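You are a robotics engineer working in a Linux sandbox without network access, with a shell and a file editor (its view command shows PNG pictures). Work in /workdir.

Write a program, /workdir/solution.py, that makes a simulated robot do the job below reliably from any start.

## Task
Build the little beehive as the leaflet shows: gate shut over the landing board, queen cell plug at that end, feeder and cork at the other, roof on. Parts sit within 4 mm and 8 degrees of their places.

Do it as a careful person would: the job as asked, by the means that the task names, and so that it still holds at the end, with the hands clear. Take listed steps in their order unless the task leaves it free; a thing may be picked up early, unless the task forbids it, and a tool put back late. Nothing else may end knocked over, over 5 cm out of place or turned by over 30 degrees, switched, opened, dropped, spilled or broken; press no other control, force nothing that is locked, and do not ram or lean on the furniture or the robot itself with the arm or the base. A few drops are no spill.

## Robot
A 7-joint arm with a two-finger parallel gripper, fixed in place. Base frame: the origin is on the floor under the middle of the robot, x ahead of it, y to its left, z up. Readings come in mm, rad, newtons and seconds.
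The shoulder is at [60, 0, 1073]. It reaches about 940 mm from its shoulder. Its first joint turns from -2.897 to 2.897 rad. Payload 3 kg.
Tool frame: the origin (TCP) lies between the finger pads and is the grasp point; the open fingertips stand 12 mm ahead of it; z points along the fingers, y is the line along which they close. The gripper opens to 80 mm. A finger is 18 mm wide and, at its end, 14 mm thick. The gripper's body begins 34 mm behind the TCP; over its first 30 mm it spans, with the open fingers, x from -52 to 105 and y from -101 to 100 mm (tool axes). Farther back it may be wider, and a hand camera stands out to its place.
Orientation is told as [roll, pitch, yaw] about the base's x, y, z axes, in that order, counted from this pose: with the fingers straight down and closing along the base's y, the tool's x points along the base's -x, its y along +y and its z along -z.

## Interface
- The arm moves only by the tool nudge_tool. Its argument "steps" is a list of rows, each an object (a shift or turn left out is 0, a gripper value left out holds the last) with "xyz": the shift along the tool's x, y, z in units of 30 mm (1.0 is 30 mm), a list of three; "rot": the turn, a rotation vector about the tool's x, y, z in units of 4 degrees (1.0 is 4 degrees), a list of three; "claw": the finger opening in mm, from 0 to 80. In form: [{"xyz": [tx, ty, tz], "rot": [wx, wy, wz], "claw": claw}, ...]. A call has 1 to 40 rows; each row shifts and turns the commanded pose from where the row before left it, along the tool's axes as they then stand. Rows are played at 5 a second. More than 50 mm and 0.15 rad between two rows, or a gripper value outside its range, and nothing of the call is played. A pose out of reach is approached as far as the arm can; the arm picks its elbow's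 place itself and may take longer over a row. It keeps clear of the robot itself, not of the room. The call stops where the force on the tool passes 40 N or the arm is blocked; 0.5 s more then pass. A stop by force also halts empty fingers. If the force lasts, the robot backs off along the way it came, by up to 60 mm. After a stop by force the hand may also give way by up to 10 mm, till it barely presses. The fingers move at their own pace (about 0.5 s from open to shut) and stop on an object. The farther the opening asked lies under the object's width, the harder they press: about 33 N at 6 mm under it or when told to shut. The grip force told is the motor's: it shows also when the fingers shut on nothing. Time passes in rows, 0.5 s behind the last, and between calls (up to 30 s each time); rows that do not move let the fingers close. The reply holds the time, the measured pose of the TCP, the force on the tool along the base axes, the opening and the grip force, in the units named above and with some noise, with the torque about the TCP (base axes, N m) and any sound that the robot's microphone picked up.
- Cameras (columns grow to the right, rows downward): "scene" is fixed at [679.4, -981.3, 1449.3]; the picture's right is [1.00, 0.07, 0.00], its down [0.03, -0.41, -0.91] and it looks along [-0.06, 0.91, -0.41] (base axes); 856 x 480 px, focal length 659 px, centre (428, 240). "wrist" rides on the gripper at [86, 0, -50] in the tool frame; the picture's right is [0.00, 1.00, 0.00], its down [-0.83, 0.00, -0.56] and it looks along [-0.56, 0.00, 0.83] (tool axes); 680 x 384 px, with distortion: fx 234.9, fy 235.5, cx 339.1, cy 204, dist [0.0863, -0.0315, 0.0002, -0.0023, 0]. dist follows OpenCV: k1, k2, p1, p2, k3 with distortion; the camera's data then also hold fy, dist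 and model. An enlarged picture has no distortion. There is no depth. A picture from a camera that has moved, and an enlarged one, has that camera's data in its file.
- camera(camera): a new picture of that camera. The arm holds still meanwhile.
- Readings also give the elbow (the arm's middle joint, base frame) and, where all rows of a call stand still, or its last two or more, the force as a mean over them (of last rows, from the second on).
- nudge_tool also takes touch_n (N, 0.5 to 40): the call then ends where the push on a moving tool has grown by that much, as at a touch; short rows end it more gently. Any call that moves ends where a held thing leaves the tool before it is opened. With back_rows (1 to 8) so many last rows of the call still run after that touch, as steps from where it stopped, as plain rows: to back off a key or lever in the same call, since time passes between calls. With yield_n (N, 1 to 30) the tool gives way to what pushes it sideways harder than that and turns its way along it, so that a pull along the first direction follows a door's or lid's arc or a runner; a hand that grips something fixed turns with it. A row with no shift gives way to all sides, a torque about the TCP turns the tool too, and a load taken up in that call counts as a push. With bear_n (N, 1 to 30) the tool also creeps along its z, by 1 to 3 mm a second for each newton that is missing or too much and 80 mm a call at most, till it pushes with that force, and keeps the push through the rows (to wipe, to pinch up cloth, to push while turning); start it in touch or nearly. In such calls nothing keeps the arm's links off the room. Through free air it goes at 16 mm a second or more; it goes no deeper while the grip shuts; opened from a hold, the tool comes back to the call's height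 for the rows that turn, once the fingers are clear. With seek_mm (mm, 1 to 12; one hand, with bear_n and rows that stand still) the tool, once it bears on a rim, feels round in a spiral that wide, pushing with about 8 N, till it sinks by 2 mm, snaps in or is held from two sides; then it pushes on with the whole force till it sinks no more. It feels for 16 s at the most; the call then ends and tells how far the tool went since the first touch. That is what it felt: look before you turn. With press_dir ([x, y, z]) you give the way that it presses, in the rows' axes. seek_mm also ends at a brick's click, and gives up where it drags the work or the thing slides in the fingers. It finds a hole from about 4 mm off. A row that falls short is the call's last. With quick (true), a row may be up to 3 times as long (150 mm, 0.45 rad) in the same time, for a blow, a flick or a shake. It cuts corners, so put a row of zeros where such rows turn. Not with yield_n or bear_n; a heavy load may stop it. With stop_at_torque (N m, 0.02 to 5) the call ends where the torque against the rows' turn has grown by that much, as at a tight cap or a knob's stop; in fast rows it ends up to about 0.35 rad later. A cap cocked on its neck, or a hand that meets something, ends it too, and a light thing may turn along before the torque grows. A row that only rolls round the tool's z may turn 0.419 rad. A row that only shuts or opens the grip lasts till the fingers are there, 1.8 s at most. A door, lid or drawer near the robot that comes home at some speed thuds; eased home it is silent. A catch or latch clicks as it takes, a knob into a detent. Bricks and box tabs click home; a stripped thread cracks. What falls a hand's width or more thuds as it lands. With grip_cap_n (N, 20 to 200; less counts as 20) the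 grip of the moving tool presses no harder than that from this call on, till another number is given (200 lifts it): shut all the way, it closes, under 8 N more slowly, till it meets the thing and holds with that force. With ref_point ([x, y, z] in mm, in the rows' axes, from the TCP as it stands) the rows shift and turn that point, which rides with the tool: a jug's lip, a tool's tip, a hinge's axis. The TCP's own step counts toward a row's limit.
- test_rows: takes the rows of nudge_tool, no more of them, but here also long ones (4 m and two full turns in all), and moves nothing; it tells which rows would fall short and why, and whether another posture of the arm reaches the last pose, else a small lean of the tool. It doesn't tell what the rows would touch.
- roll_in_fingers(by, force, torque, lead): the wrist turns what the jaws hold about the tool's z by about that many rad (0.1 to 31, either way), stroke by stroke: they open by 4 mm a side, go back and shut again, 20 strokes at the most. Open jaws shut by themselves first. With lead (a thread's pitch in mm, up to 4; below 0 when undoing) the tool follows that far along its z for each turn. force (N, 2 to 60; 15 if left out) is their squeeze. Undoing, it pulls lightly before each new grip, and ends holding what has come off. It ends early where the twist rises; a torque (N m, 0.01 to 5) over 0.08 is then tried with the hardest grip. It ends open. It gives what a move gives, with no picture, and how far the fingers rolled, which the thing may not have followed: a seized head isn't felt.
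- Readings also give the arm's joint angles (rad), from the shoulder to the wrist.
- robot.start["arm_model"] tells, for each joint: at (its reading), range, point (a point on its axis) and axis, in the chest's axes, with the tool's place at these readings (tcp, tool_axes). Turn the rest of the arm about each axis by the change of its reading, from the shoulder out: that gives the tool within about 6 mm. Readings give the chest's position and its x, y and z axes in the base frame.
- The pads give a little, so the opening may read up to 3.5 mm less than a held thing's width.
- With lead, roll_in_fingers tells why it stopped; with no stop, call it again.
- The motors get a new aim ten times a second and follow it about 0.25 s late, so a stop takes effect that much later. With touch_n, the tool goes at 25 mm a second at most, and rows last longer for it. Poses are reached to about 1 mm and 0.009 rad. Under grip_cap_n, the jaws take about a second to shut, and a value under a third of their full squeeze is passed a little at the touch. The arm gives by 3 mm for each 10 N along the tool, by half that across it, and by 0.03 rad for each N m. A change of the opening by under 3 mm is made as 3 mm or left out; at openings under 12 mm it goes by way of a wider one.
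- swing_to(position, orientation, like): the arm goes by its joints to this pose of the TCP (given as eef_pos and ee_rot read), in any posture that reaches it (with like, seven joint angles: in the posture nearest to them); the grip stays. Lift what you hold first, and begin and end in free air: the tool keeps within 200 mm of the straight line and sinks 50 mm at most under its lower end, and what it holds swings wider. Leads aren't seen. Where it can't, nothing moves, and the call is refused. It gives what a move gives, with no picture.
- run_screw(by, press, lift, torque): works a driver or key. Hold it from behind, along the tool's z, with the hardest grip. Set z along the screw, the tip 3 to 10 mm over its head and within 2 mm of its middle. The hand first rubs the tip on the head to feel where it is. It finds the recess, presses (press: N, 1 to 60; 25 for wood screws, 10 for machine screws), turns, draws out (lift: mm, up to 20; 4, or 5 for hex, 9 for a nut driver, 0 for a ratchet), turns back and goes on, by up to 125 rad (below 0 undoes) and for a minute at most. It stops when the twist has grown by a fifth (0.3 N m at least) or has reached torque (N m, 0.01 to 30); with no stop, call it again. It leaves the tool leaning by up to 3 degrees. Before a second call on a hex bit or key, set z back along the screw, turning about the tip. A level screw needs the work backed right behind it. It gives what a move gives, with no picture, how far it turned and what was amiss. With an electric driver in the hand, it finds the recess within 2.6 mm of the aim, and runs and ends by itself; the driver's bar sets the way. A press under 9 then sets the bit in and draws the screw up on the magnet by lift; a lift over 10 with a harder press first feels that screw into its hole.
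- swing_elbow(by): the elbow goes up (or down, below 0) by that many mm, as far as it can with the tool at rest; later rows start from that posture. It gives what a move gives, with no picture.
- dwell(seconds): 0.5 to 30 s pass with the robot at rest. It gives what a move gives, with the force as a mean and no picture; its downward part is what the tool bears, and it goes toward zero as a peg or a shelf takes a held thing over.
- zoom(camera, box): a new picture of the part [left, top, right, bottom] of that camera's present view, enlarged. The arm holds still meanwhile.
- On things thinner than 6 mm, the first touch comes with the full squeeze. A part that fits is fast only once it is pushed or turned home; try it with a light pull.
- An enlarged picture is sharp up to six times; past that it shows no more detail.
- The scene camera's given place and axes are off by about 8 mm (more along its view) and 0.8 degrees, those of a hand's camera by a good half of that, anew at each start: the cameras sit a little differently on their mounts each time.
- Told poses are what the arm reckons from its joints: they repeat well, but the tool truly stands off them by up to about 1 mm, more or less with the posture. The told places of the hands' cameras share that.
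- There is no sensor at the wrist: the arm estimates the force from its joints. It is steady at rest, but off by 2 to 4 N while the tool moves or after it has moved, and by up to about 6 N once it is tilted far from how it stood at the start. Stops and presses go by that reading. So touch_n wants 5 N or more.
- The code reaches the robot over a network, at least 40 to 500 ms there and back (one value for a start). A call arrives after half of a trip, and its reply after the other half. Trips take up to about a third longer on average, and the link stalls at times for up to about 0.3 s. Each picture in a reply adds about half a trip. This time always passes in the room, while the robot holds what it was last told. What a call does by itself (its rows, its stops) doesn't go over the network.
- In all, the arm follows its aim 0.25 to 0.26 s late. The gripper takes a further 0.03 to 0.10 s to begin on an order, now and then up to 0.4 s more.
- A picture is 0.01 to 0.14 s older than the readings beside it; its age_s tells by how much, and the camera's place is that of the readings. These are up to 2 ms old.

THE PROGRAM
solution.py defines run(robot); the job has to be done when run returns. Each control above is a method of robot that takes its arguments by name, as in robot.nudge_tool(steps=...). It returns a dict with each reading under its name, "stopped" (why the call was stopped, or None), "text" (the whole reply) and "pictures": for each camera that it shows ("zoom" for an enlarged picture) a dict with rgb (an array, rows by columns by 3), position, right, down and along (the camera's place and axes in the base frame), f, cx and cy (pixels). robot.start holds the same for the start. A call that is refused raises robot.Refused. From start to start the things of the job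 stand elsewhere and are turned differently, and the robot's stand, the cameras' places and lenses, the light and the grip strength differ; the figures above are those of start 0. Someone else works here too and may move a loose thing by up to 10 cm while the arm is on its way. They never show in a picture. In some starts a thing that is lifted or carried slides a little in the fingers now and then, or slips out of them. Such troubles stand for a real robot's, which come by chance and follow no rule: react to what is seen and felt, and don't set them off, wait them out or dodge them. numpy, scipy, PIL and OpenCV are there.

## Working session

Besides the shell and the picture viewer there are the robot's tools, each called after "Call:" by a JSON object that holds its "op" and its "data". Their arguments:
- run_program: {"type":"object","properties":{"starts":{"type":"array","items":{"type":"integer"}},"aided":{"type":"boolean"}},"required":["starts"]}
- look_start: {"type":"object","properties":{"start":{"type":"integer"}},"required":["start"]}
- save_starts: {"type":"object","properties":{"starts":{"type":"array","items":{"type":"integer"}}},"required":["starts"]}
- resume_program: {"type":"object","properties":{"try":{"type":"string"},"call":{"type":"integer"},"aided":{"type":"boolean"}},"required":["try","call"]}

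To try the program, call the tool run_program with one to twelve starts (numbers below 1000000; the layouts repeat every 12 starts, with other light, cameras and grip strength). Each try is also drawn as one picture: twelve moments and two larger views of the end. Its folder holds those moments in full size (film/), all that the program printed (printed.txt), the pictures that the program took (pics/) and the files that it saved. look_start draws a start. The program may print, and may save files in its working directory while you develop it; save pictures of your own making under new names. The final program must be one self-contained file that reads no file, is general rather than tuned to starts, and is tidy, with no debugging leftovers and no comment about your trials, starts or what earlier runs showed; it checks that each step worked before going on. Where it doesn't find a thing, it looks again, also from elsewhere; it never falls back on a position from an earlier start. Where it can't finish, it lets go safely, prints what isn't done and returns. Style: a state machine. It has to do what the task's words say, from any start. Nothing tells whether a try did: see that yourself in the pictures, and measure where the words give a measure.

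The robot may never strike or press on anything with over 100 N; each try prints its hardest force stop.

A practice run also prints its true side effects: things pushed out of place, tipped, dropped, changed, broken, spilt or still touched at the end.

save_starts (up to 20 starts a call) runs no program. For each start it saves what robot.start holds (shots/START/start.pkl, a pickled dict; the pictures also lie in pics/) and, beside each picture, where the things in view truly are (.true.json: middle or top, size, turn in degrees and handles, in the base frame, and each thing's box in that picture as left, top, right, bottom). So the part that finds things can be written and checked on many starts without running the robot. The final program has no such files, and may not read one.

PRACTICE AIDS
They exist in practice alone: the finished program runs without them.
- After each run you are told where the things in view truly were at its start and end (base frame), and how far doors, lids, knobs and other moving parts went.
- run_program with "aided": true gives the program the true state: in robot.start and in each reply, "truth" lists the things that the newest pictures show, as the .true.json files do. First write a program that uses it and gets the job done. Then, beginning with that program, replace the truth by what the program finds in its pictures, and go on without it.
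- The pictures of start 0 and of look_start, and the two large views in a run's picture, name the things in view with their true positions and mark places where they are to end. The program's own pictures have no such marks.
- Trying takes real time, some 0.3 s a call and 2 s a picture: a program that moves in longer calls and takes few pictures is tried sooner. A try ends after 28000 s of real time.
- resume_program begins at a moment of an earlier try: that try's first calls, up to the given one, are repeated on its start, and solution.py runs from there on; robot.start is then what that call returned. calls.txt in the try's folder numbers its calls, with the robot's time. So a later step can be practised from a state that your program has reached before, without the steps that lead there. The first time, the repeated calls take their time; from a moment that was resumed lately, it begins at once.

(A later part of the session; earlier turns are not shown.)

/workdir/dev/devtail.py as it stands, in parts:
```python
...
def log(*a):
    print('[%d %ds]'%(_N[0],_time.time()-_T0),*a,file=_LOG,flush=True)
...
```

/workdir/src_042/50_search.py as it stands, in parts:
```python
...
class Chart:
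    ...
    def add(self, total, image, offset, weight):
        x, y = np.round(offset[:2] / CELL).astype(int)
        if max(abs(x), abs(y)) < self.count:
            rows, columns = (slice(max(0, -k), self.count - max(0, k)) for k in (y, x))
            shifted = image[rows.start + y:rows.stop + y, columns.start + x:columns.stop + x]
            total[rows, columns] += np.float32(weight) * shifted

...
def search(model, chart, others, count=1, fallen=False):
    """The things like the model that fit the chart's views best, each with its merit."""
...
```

View /tmp/m.png

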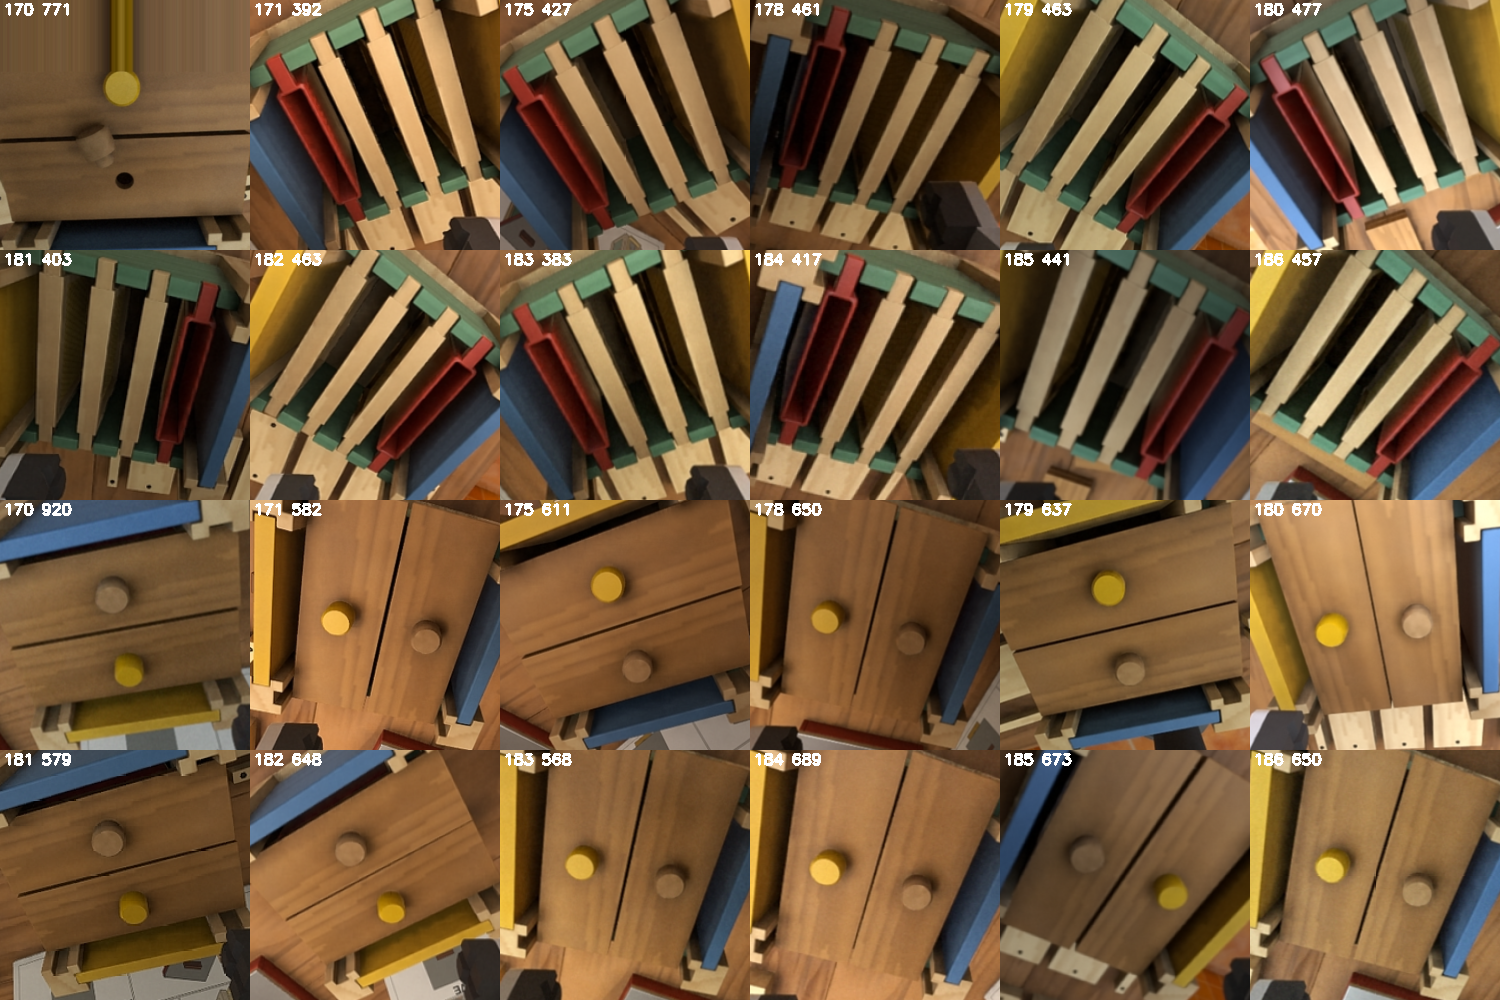

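```bash
cd /workdir; cat src/80_build.py
```

```text
# ---------------------------------------------------------------- the leaflet's steps


@dataclasses.dataclass
class Step:
    """A part and its place: on the hive, between its side walls, or on an earlier step's part.

    Where the fingers have no room at that place, the part is let go a little aside.
    """
    name: str
    kind: str
    on: str
    place: np.ndarray
    berth: dict
    aside: np.ndarray = dataclasses.field(default_factory=shift)


def foot_inward(degrees):
    """Swings the gate about its top, with its foot towards the wall."""
    return shift(z=85) @ turn("x", degrees) @ shift(z=-85)


WALL = dict(stops=(148, 132), tolerance=(0.55, 0.55))
HUNG = dict(stops=(110, 15), opening=3.4, room=-1.5, force=5)
LOOSE = dict(tolerance=(0.7, 0.7), opening=4.4, room=-0.5, force=5)
PEG = dict(stops=(50, 14), tolerance=(0.25, 0.25), force=8, seated=6.5)
STEPS = [
    Step("first side wall", "side", "hive", shift(66, 0, FLOOR_TOP) @ turn("z", 90), WALL),
    Step("second side wall", "side", "hive", shift(-66, 0, FLOOR_TOP) @ turn("z", 90), WALL),
    Step("entrance wall", "entrance", "hive", shift(0, -74, FLOOR_TOP), WALL),
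    Step("blue wall", "blue", "hive", shift(0, 74, FLOOR_TOP), WALL),
    Step("gate", "gate", "entrance wall", shift(y=-8.65),
         dict(tolerance=(0.4, 1.2), drop=True, room=0.5, force=5, slant=-0.14), shift(y=-1.2) @ foot_inward(3.7)),
    Step("first frame", "frame", "walls", shift(0, -45, 38), dict(LOOSE, stops=(100, 8)), shift(0, 14.5, 10)),
    Step("second frame", "frame", "walls", shift(0, -15, 38), HUNG),
    Step("third frame", "frame", "walls", shift(0, 15, 38), HUNG),
    Step("feeder", "feeder", "walls", shift(0, 45, 38), dict(LOOSE, stops=(95, 8), drop=True, slant=0.08),
         shift(0, -11, 17.5)),
    Step("first cover", "cover", "walls", shift(0, -29.9, 116), dict(LOOSE, stops=(55, 8), drop=True),
         shift(0, 17, 4.5)),
    Step("second cover", "cover", "walls", shift(0, 29.3, 116), dict(LOOSE, stops=(40, 8), drop=True),
         shift(0, 0.6, 23) @ turn("x", 14)),
    Step("queen cell plug", "plug", "first cover", shift(z=16), PEG),
    Step("cork", "cork", "second cover", shift(z=16), PEG),
    Step("roof", "roof", "hive", shift(z=131), dict(stops=(45,), tolerance=(0.8, 0.8))),
]

# How parts are apt to come to rest short of their places.
HITCHES = {
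    "gate": [*(shift(z=height) for height in (10, 20, 30, 40)),
             *(shift(x, -9) @ foot_inward(-lean) for x in (-12, -6, 0, 6, 12) for lean in (0, 8, 16))],
    "first frame": [shift(0, 14.5, 10)],
    "feeder": [shift(0, -11, 10)],
    "first cover": [shift(y=17)],
    "second cover": [shift(0, y + 28 * side, 8) @ turn("x", -18 * side) @ shift(0, -28 * side, -8)
                     for y, side in ((-4, 1), (3, -1))],
    "queen cell plug": [shift(z=height) for height in (4, 9)],
    "cork": [shift(z=height) for height in (4, 9)],
}

IN_HAND = spread(1.0, 0.35, 1.0, 0.35, 1.2, 0.35)
SLID_IN_HAND = spread(6, 0.4, 6, 0.4, 8, 0.4)
SEARCH = tuple(shift(x * size, y * size) for size in (0.7, 1.3) for x, y in ((1, 0), (-1, 0), (0, 1), (0, -1)))
GATE_SEARCH = tuple(shift(x) @ foot_inward(2 * k) for k, x in enumerate((0, 0.7, -0.7, 1.3, -1.3), 1))
EAR_PLAY = 1.5  # an ear that sticks out farther is in the way of the covers' lips
MOST_SETBACKS, MOST_MOVES = 8, 18


def misplacement(body, pose, goal):
    """How far the body's middle is from where the goal has it, and by how many degrees it is turned."""
    offset = apply(inv(goal) @ pose, body.shape.middle) - body.shape.middle
    if SYMMETRY.get(body.kind) is ALL_ROUND:
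        return offset, angle_between(pose[:3, 2], goal[:3, 2])
    return offset, min(apart(pose, goal @ turn("z", yaw))[1] for yaw in SYMMETRY.get(body.kind, (0, 180)))


class Builder:
    """The state machine.  Each state is a method that returns the next one."""

    def __init__(self, robot):
        self.scene = Scene(robot)
        self.arm, self.planner = self.scene.arm, Planner(self.scene)
        self.built = {}
        self.step = self.part = self.hold = self.grip = self.home = self.berth = self.once_released = None
        self.pull = self.shunt = None
        self.hand_views = []
        self.setbacks = self.moves = 0

    def run(self):
        """Whatever goes wrong in a state is told and leads to recovery, or at last to giving up."""
        state = self.survey
        while state and self.setbacks <= MOST_SETBACKS + 3:
            try:
                log("STATE", state.__name__, self.step and self.step.name)
                state = state()
            except Exception as trouble:
                log("SETBACK", __import__("traceback").format_exc() * (type(trouble) is not Setback), trouble)
                print(f"{type(trouble).__name__}: {trouble}")
                self.setbacks += 1
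                state = self.recover
        if state:
            self.give_up()

    # -- where things belong

    @property
    def hive(self):
        return self.scene.one("hive")

    def seat(self, step):
        """The body that the step's part goes onto, and the part's pose in that body's frame."""
        if step.on == "walls":
            first, second = (apply(inv(self.hive.pose) @ self.built[name].pose, 95 * UP)
                             for name in ("first side wall", "second side wall"))
            return self.hive, shift(*(first + second)[:2] / 2) @ turn("z", heading(first - second)) @ step.place
        return self.built.get(step.on, self.hive), step.place

    def berths(self):
        """Where the part may be let go.  The gate's foot is led along its wall into the rails, where it slides home."""
        step, part = self.step, self.part
        anchor, place = self.seat(step)
        upright = (part.pose[2, 2] > 0.9) if not part.held else (abs(part.pose[2, 2]) > 0.93)
        if part.kind == "gate":
            place = inv(self.hive.pose) @ anchor.pose @ place @ step.aside
            return [Berth(self.hive, raised(place, height), (135 - height, 61 - height), search=GATE_SEARCH,
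                          price=height, **step.berth) for height in (45, 46.3, 47.5)]
        if part.kind in PEGS and not upright:
            return Berth(anchor, raised(place, 4.5), (45, 24), (0.35, 0.35), drop=True, opening=6, room=1,
                         search=SEARCH).turns(range(0, 360, 15))
        return Berth(anchor, place @ step.aside, search=SEARCH, **step.berth).turns(SYMMETRY.get(part.kind, (0, 180)))

    # -- states

    def survey(self):
        self.scene.survey()
        return self.choose

    def choose(self):
        """Takes the leaflet's next step and the nearest loose part for it."""
        checkpoint(self)
        self.step = next((step for step in STEPS if step.name not in self.built), None)
        self.part, self.setbacks, self.moves = None, 0, 0
        self.planner.mishaps.clear()
        return self.locate if self.step else self.finish

    def locate(self):
        """Makes sure that a part for the step is known; one that may lie in many ways gets a close look."""
        scene, kind = self.scene, self.step.kind
        if self.part is None:
            loose = [body for body in scene.every(kind) if body not in self.built.values()]
            if not loose:
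                scene.take_stock(scene.sweep(turned=-6 if self.setbacks % 2 else 4))
                raise Setback(f"the {self.step.name} was not in sight")
            self.part = min(loose, key=self.effort)
        if kind in ("gate", *PEGS):
            self.sight(self.part, scene.views_of(self.part, None, 200, 35))
        if kind in PEGS and self.part.pose[2, 2] < -0.9:
            spun = [self.part.pose @ turn("z", yaw) for yaw in ALL_ROUND]
            costs = [min(self.planner.pick_cost(self.part, pose, hold) for hold in HOLDS[kind]) for pose in spun]
            self.part.pose = spun[np.argmin(costs)]
        return self.plan

    def effort(self, body):
        """Orders loose parts of one kind: first those that can be gripped, then the upright, then the nearer."""
        blocked = all(self.planner.pick_cost(body, body.pose, hold) == np.inf for hold in HOLDS[body.kind])
        return blocked, body.pose[2, 2] < 0.9, np.linalg.norm(body.middle - self.arm.shoulder)

    def plan(self):
        """Chooses the part's next move: a usual grip if there is one, else a drag, a rescue or a shift of the hive."""
        planner, part, berths = self.planner, self.part, self.berths()
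        self.count_move()
        route = planner.route(part, berths)
        if route:
            self.once_released = self.check if route[1].anchor else self.locate
        else:
            servable = functools.partial(planner.servable, part, berths)
            self.shunt = None if servable() else planner.haul(servable)
            if self.shunt:
                return self.haul
            self.pull = planner.pull(part, berths)
            if part.kind in PEGS or not (self.pull or part.kind in WALLS):
                route, self.once_released = planner.rescue(part), self.recover
                log("  RESCUE", route and route[0].width)
        if route:
            self.hold, self.berth = route
            log("  route hold", six(self.hold.approach), "tool polar", self.arm.polar(self.part.pose @ self.hold.approach),
                "berth", self.berth.anchor and self.berth.anchor.kind, self.arm.polar(self.berth.pose @ self.hold.pose))
            return self.grasp
        if self.pull:
            return self.drag
        if part not in self.hive.riders and not planner.picks(part, HOLDS[part.kind]):
            self.shunt = planner.haul(lambda: bool(planner.picks(part, HOLDS[part.kind])))
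        if not self.shunt:
            raise Setback(f"there is no grip on the {self.step.name}")
        return self.haul

    def count_move(self):
        self.moves += 1
        if self.moves > MOST_MOVES:
            raise Setback(f"the {self.step.name} does not get to its place")

    def sight(self, body, views, distance=3, angle=3):
        """Fits a resting body to new pictures, as it rested before or as it may have tilted."""
        before, lean = body.pose, LEANS.get(body.kind, 0.1)
        if body.kind not in RACKED:
            body.put(self.scene.rested(body))
        fit_either(body, views, self.scene.bodies, spread(distance, distance, 0.4, *[min(lean, 0.7)] * 2, angle),
                   spread(distance, distance, 2.5, *[max(lean, 2)] * 2, angle), 0.18)
        merit = merit_of(body, views, self.scene.bodies)
        log("  sight", body.kind, round(merit, 2), six(inv(before) @ body.pose))
        overlay(views[-1], self.scene.bodies, "sight_" + body.kind)
        if merit < (FOUND - 0.12 if body.kind in PEGS and len(views) == 1 else FOUND):
            body.put(before)
            body.lost = True
            raise Setback(f"the {body.kind} is not where it was")
        sunk = self.scene.table - apply(body.pose, body.shape.points)[:, 2].min()
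        if body.kind in PEGS and body.pose[2, 2] > 0.98:
            sunk = self.scene.rested(body)[2, 3] - body.pose[2, 3]
        body.put(raised(body.pose, max(0, sunk)))

    def grasp(self):
        """Looks at the part once more from just above it, grips it and lifts it."""
        scene, arm, part, hold = self.scene, self.arm, self.part, self.hold
        arm.fingers(hold.opening)
        scene.travel(standoff(part.pose @ hold.approach))
        for _ in range(3):
            before = part.pose
            self.sight(part, [scene.shoot(part)])
            if max(apart(before, part.pose)) < 3:
                break
            if self.planner.pick_cost(part, part.pose, hold) == np.inf:
                return self.plan
            arm.go(standoff(part.pose @ hold.approach), rest=1)
        tool = part.pose @ hold.approach
        arm.go(standoff(tool, 28))
        if not arm.feel(tool, 8, 25):
            arm.move(standoff(tool))
            self.planner.mishaps[hold] += 1
            raise Setback(f"the fingers met something at the {self.step.name}")
        arm.fingers(0)
        log("  gap", arm.gap, "squeeze", arm.squeeze)
        if arm.squeeze < 5 or not -4.5 < arm.gap - hold.width < 2.5:
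            arm.fingers(hold.opening)
            arm.move(standoff(tool))
            self.planner.mishaps[hold] += 1
            raise Setback(f"the fingers missed the {self.step.name}")
        if part in self.hive.riders:
            self.hive.riders.remove(part)
        else:
            self.home = Berth(None, part.pose, (35,), (0.7, 0.7), opening=hold.opening - hold.width, room=1, force=5)
        self.grip = part.pose = inv(hold.pose)
        self.hand_views = []
        part.held = True
        aside = self.planner.way_out(tool)
        if aside.any():
            log("  way out", aside)
            arm.feel(shift(*aside + 2 * UP) @ tool, 8)
        arm.go(raised(arm.aim, 35), speed=60, rest=1)
        self.still_held()
        self.sight_in_hand(scene.shoot(part, margin=30))
        part.pose, self.hand_views = self.grip, []
        return self.carry

    def still_held(self):
        if self.arm.gap < max(self.hold.width - 6, 1.5):
            self.part.pose, self.part.held = self.arm.pose @ self.part.pose, False
            raise Setback(f"the {self.step.name} slipped out of the fingers")

    def tool_for(self, height, offset=np.eye(4)):
        return self.berth.over(height) @ offset @ inv(self.part.pose)

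    def carry(self):
        """Takes the part over its berth; it comes down to the hive only if that is still in its place."""
        scene, tool = self.scene, self.tool_for(self.berth.stops[0])
        self.still_held()
        if self.berth.anchor and self.part.kind != "roof":
            scene.travel(scene.cruising(tool, -6))
            self.still_held()
            scene.confirm(self.hive, [scene.shoot(self.hive)])
        scene.travel(self.tool_for(self.berth.stops[0]))
        return self.insert

    def sight_in_hand(self, view):
        """Fits the held part to the picture, as it was gripped or as it may have slid since."""
        part, bodies = self.part, self.scene.bodies
        part.pose = self.grip
        if fit_either(part, [view], bodies, IN_HAND, SLID_IN_HAND):
            log("  SLID")
            self.grip, self.hand_views = part.pose, []
        if part.kind == "gate" and self.berth.anchor:
            self.find_sag(view)
        if part.kind not in PEGS and edge_share(part, [view], bodies) < 0.42:
            self.find_swung(view)
        self.hand_views = self.hand_views[:2] + [view]
        settle({part: IN_HAND}, self.hand_views, bodies)
        log("  in hand %.2f" % edge_share(part, [view], bodies), six(part.pose @ self.hold.pose))

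    def find_sag(self, view):
        """Finds how far the held gate's foot has sagged outward; the pose that explains most edges wins."""
        part, bodies, found = self.part, self.scene.bodies, []
        for start in (part.pose, *(inv(self.hold.pose) @ foot_inward(-sag) for sag in range(0, 16, 3))):
            part.pose = start
< truncated 24 characters >iew], bodies, IN_HAND)
            inward = np.degrees(untwist(self.hold.pose @ part.pose)[3])
            found.append(((edge_marks(part, [view], bodies) - 0.4).sum() - 2 * max(inward, 0), part.pose))
        self.grip = part.pose = max(found, key=lambda pair: pair[0])[1]
        self.hand_views = []

    def find_swung(self, view):
        """Finds a held part that has swung far round in the fingers; it is a setback if its berth no longer suits."""
        part, hold, found = self.part, self.hold, [(FOUND, self.part.pose)]
        pads = [(-7, 0, FINGERTIP - 2), (7, 0, FINGERTIP - 2), (0, 0, 0)]
        for angle, depth in itertools.product(range(-90, 91, 10), (0, 10, 20)):
            part.pose = turn("y", angle) @ shift(z=depth) @ inv(hold.pose)
            share = fit(part, [view], self.scene.bodies, SLID_IN_HAND)
            if part.shape.distance(apply(inv(part.pose), pads)).min() < hold.width / 2:
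                found.append((share, part.pose))
        self.grip = part.pose = max(found, key=lambda pair: pair[0])[1]
        self.hand_views = []
        log("  SWUNG", round(max(share for share, _ in found), 2), six(part.pose @ hold.pose))
        swung = Hold(inv(part.pose), hold.width, hold.width)
        if len(found) > 1 and self.planner.place_cost(part, self.berth, swung) == np.inf:
            raise Setback(f"the {self.step.name} has swung round in the fingers")

    def line_up(self, height, offset=np.eye(4)):
        """Brings the held part over its berth, by pictures that show both."""
        scene, part, berth = self.scene, self.part, self.berth
        for share in (1, 0.8, 0.6, 0.6, 0.6):
            goal = blend(self.arm.aim, self.tool_for(height, offset), share)
            guard = dict(touch_n=15) if goal[2, 3] < self.arm.aim[2, 3] - 10 else {}
            self.arm.go(goal, speed=25 if guard else 90, rest=1, **guard)
            self.still_held()
            mouth = Body(part.kind, raised(berth.pose, berth.stops[-1] - 10))
            view = scene.shoot(part, mouth, margin=30)
            last = height == berth.stops[-1]
            if not (last and berth.anchor and part.kind == "gate"):
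                self.sight_in_hand(view)
            if berth.anchor and part.kind != "roof" and view.pose[2, 3] > berth.pose[2, 3] + 15:
                fit(berth.anchor, [view], scene.bodies, on_table(1.5, 0.7))
                log("  anchor %.2f" % edge_share(berth.anchor, [view], scene.bodies), six(berth.anchor.pose)[[0, 1, 5]])
            error = inv(self.tool_for(height, offset) @ part.pose) @ view.tool @ part.pose
            points = part.shape.points
            if berth.anchor:
                points = points[points[:, 2] < part.shape.low[2] + 5]
            miss = abs(apply(error, points) - points)[:, :2].max(0)
            log("  line", round(height), "miss", miss, six(error))
            overlay(view, scene.bodies, "line_" + part.kind)
            if (miss < np.minimum(np.multiply(berth.tolerance, 1 if last else 4), 2)).all():
                return

    def insert(self):
        """Lines the part up and feels its way down; where it catches, tries again a little to the side."""
        arm, berth = self.arm, self.berth
        for height in berth.stops[:-1]:
            self.line_up(height)
        for offset in (np.eye(4), *berth.search):
            self.line_up(berth.stops[-1], offset)
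            start = arm.aim
            end = raised(start, self.tool_for(0 if berth.drop else -3)[2, 3] - start[2, 3])
            for force in (berth.force, berth.force + 5):
                arm.feel(end, force, 25)
                self.still_held()
                height = arm.pose[2, 3] - self.tool_for(0)[2, 3]
                log("  down", six(offset)[[0, 1, 3]], "height %.1f" % height, FORCE[0])
                if height < berth.seated:
                    return self.release
                if height > berth.stops[-1] - 8:
                    break
            arm.go(start, speed=60)
        if berth.anchor:
            self.planner.mishaps[self.hold] += 1
        else:
            self.planner.uneven.append(berth.pose)
        raise Setback(f"the {self.step.name} does not go in")

    def release(self):
        arm, part, berth = self.arm, self.part, self.berth
        arm.fingers(self.hold.width + berth.opening)
        part.pose, part.held = berth.pose @ berth.sway, False
        if berth.anchor:
            self.hive.riders.append(part)
        arm.go(raised(arm.aim, 25), speed=50)
        arm.go(self.arm.within_reach(raised(arm.aim, 45), 4), rest=1)
        return self.once_released

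    def measure(self):
        """Looks at the part on the hive from two sides; tells how far it is from its place."""
        scene, part = self.scene, self.part
        released = inv(self.hive.pose) @ part.pose
        anchor, place = self.seat(self.step)
        part.pose = anchor.pose @ place
        small = part.shape.radius < 40
        views = scene.views_of(part, None, 200 if small else 240, 75 if small else 55, 8)
        if scene.confirm(self.hive, views):
            self.moves += 4  # a move that shifts the hive is not to be made often
        anchor, place = self.seat(self.step)
        goal, results = anchor.pose @ place, []
        for guess in (goal, self.hive.pose @ released, *(goal @ hitch for hitch in HITCHES.get(self.step.name, ()))):
            for doubt, handicap in ((spread(1.5, 1.5, 1.5, 0.3, 0.3, 1), 0), (spread(2, 2, 3, 3, 3, 2), 0.07)):
                part.pose = guess
                fit(part, views, scene.bodies, doubt)
                overlap = -1.5 - separation(part.shape, part.pose, self.hive.shape, self.hive.pose, -1.5)
                merit = merit_of(part, views, scene.bodies) + 0.03 * (guess is goal) - handicap - 0.15 * overlap
                results.append((merit, part.pose))
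        merit, part.pose = max(results, key=lambda result: result[0])
        offset, angle = misplacement(part, part.pose, goal)
        log("  measure", np.round([m for m, _ in results], 2), offset, round(angle, 1))
        overlay(views[0], scene.bodies, "check0_" + part.kind)
        overlay(views[-1], scene.bodies, "check1_" + part.kind)
        if merit < 0.5:
            self.hive.riders.remove(part)
            part.lost = True
            raise Setback(f"the {self.step.name} is not at its place")
        return offset, angle

    def check(self):
        """Accepts the step, or chooses how to set the part right."""
        offset, angle = self.measure()
        leeway, across = 1.25 if self.moves > 2 else 1, abs(offset[0])
        sticks_out = (self.part.kind in ("frame", "feeder") and across > (EAR_PLAY if self.moves < 5 else 2.5)
                      and max(abs(offset[1:])) < max(across, 2.5))
        if np.linalg.norm([*offset[:2], max(offset[2], 0)]) < 2.9 * leeway and angle < 5 * leeway and not sticks_out:
            self.built[self.step.name] = self.part
            return self.choose
        self.count_move()
        if self.step.on == "walls" and np.linalg.norm(offset) < 30:
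            return self.centre if sticks_out else self.shove
        if np.linalg.norm(offset[:2]) < 4 and angle < 8 and self.part.kind in ("gate", *PEGS):
            return self.press
        return self.locate

    def push(self, goal, start, end, tips, opening):
        """Lowers the fingertips to the height at the start and pushes on to the end, both in the goal's frame."""
        scene, arm = self.scene, self.arm
        spots = start, end, end + 4 * unit(start - end)
        tools = [[goal @ shift(*spot, tips + FINGERTIP) @ turn("z", yaw) @ DOWN for spot in spots] for yaw in ACROSS]
        start, end, back = min(tools, key=lambda poses: self.planner.strain(poses[0]))
        arm.fingers(opening)
        scene.travel(raised(start, 50))
        if scene.confirm(self.hive, [scene.shoot(self.hive)]):
            return self.check
        arm.go(raised(start, 22))
        if arm.feel(start, 6, 25):
            arm.feel(end, 10, 12)
            log("  shoved", FORCE[0], six(inv(end) @ arm.pose))
            arm.move(back, speed=30)
        arm.go(raised(arm.aim, 60))
        return self.check

    def shove(self):
        """Pushes a part along the side walls, with the sides of the open fingers, until it is home."""
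        part, (anchor, place) = self.part, self.seat(self.step)
        relative = inv(anchor.pose @ place) @ part.pose
        points, way = apply(relative, part.shape.cloud), -np.sign(apply(relative, part.shape.middle)[1])
        tips = (135.5 if self.step.name == "second cover" else 126) - place[2, 3]
        points = points[(points[:, 2] > tips) & (abs(points[:, 0]) < 45)]
        if not len(points):
            return self.locate
        start, end = (points[:, 1] * way).min() - 13, (part.shape.points[:, 1] * way).min() - 8.3
        return self.push(anchor.pose @ place, np.array([0, way * start]), np.array([0, way * end]), tips, 44)

    def centre(self):
        """Pushes a hanging part, by the ear that sticks out of the side wall, to the hive's middle."""
        anchor, place = self.seat(self.step)
        offset = apply(inv(anchor.pose @ place) @ self.part.pose, self.part.shape.middle)[0]
        end = np.array([np.sign(offset) * 84.6, 0])
        return self.push(anchor.pose @ place, end + (offset + 4 * np.sign(offset), 0), end, 76, 0)

    def press(self):
        """Presses a part home with the shut fingers."""
        scene, arm, part = self.scene, self.arm, self.part
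        anchor, place = self.seat(self.step)
        top = 0, -11 if part.kind == "gate" else 0, part.shape.high[2]
        point, end = apply(part.pose, top), apply(anchor.pose @ place, top)
        yaws = ACROSS if part.kind == "gate" else ALL_ROUND
        tools = [shift(*point + FINGERTIP * UP) @ turn("z", heading(self.hive.pose[:3, 0]) + yaw) @ DOWN
                 for yaw in yaws]
        rooms = [scene.room_for(hand_shape(0), raised(pose, -8), [part]) for pose in tools]
        tool = tools[np.argmin([self.planner.strain(pose) - room / 5 for pose, room in zip(tools, rooms)])]
        arm.fingers(0)
        scene.travel(raised(tool, 45))
        arm.go(raised(tool, 6))
        arm.feel(raised(tool, end[2] - point[2] - 12), 10 if part.kind == "gate" else min(15 + 8 * self.moves, 39), 15)
        log("  pressed", FORCE[0], six(inv(tool) @ arm.pose))
        arm.go(raised(tool, 60))
        return self.check

    def drag(self):
        """Draws the part, if it is out of reach or hemmed in, or else a neighbour over the table by its top."""
        scene, arm, (part, tool, stroke) = self.scene, self.arm, self.pull
        log("  drag", part.kind, arm.polar(tool), stroke)
        arm.fingers(0)
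        scene.travel(standoff(tool, 40))
        before = part.pose
        self.sight(part, [scene.shoot(part)])
        if max(apart(before, part.pose)) > 8:
            return self.plan
        arm.go(raised(tool, 8))
        arm.move(raised(tool, -10), speed=4, touch_n=6)
        arm.move(raised(arm.aim, -1.5), speed=2.5)
        down, touched = (inv(arm.aim)[:3, :3] @ -UP).tolist(), arm.pose
        way = [arm.aim] * 4 + divide(arm.aim, [shift(*stroke) @ arm.aim], 6)
        arm.follow(way, bear_n=7 if part.kind in PEGS else 10, press_dir=down)
        arm.aim, stroke = arm.pose, (arm.pose - touched)[:3, 3] * (1, 1, 0)
        arm.move(raised(arm.aim, 20))
        arm.move(standoff(arm.aim, 50))
        part.pose = shift(*stroke * (0.5 if part.kind in PEGS else 0.85)) @ part.pose
        self.sight(part, scene.views_of(part, (0,), 240, 40), 10, 5)
        log("  dragged", (part.pose - before)[:3, 3], six(inv(before) @ part.pose)[3:])
        return self.plan

    def haul(self):
        """Slides the hive, if it is out of reach or in the way, over the table by one of its posts."""
        scene, arm, hive, (hold, stroke) = self.scene, self.arm, self.hive, self.shunt
        log("  haul", six(hold.pose), stroke)
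        arm.fingers(hold.opening)
        scene.travel(standoff(hive.pose @ hold.pose))
        if scene.confirm(hive, [scene.shoot(hive)]):
            return self.plan
        tool = hive.pose @ hold.pose
        arm.go(standoff(tool, 28))
        if arm.feel(tool, 8, 25):
            arm.fingers(0)
            arm.move(shift(*stroke + UP) @ tool, speed=15, touch_n=25)
            log("  hauled", arm.gap, FORCE[0], (arm.pose - tool)[:3, 3])
            arm.fingers(hold.opening)
            hive.put(shift(*(arm.pose - tool)[:2, 3]) @ hive.pose)
        arm.go(raised(arm.aim, 70), speed=60)
        scene.confirm(hive, scene.views_of(hive, (-40, 40), 280))
        return self.locate

    def recover(self):
        """Sets a held part down, gets the hand clear and finds the hive and the part anew."""
        scene, arm, part = self.scene, self.arm, self.part
        if scene.load:
            self.still_held()
            arm.move(scene.cruising(arm.aim), speed=60)
            self.berth, self.once_released = self.planner.refuge(part, self.hold.width, self.home), self.recover
            return self.carry if self.berth else self.put_back
        arm.move(scene.cruising(arm.aim), speed=100)
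        if self.setbacks > MOST_SETBACKS:
            return self.give_up
        if abs(arm.joints[2]) > 1:
            arm.move(scene.lifted(arm.aim, CRUISE + 170))
            arm.untwine()
        if not self.step:
            return self.survey
        if fit(self.hive, scene.views_of(self.hive, (0,), 300), scene.bodies, on_table(3, 1.5)) < STILL_THERE:
            scene.refind(self.hive)
        if part in self.hive.riders:
            return self.check
        for body in [body for body in scene.bodies if body.lost] or [part] * bool(part):
            scene.refind(body)
            log("  refound", body.kind, body.middle.round(), "up", body.pose[2, :3])
        self.part = None
        return self.locate

    def put_back(self):
        """Takes a part that sits askew in the fingers back to where it came from."""
        self.scene.travel(self.arm.within_reach(self.scene.lifted(self.home.pose @ self.hold.pose, 80), 4))
        self.let_go()
        return self.recover

    def let_go(self):
        """Lowers the held part until it touches and opens the fingers there."""
        arm, part = self.arm, self.part
        arm.feel(raised(arm.aim, -self.scene.lowest(arm.aim) - 3), 5, 25)
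        arm.fingers(self.hold.width + 10)
        part.pose, part.held = arm.pose @ part.pose, False

    def finish(self):
        self.arm.move(self.scene.cruising(self.arm.aim, 80))
        print("The hive is built.")

    def give_up(self):
        """Gets the hand free and tells what is not done."""
        with contextlib.suppress(self.arm.robot.Refused):
            if self.scene.load:
                self.let_go()
            self.arm.move(raised(self.arm.aim, 100), speed=60)
        print("Not done:", ", ".join(step.name for step in STEPS if step.name not in self.built))


def run(robot):
    Builder(robot).run()
```

```bash
cd /workdir; cat > dev/inhand.py <<'E'
import glob,re,sys,collections,numpy as np
S=collections.defaultdict(list)
for f in sorted(sum((glob.glob('/workdir/runs/%s_*/log.txt'%r) for r in sys.argv[1:]),[])):
    step=None;slid=False
    for l in open(f):
        m=re.search(r'STATE (\w+) (.*)',l)
        if m: state,step=m.groups()
        m=re.search(r'in hand ([\d.]+) (.*)',l)
        if m: S[step.split()[-1]].append((float(m.group(1)),f.split('/')[-2],l.split(']')[0],state,m.group(2)))
for k,v in S.items():
    a=np.array([x[0] for x in v]);print(k,len(a),np.percentile(a,[0,1,5,25,50]).round(2))
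for k in ('plug','cork'):
    print(k)
    seen=set()
    for x in sorted(S[k]):
        if x[0]<0.5 and x[1] not in seen: seen.add(x[1]);print('  ',x,sum(1 for y in S[k] if y[1]==x[1] and y[0]<.5))
E
python3 dev/inhand.py 031 032 040 041 042; grep -h "SLID" -c runs/04[012]_*/log.txt | tr '\n' ' '
```

```text
wall 679 [0.71 0.74 0.77 0.83 0.86]
gate 147 [0.66 0.67 0.69 0.77 0.84]
frame 550 [0.57 0.6  0.65 0.79 0.88]
feeder 189 [0.5  0.52 0.55 0.63 0.66]
cover 264 [0.59 0.72 0.75 0.82 0.85]
plug 244 [0.21 0.51 0.6  0.66 0.7 ]
cork 205 [0.12 0.18 0.59 0.74 0.81]
roof 112 [0.73 0.75 0.76 0.8  0.82]
plug
   (0.21, '041_start154', '[520 1445s', 'insert', '[-0.5   0.31 -0.74 -0.05 -2.36  0.07]') 2
   (0.49, '042_start185', '[531 1521s', 'grasp', '[-1.03 -0.27  0.78  0.5  -2.11 -0.97]') 1
cork
   (0.12, '042_start170', '[681 1870s', 'insert', '[ 6.78  1.07  3.7  -0.14 -9.99 -0.06]') 10
0 3 0 0 2 1 1 0 1 0 0 1 0 2 0 0 0 1 5 0 1 1 0 0 6 1 1 1 1 0 0 2 0 0 2 4 
```

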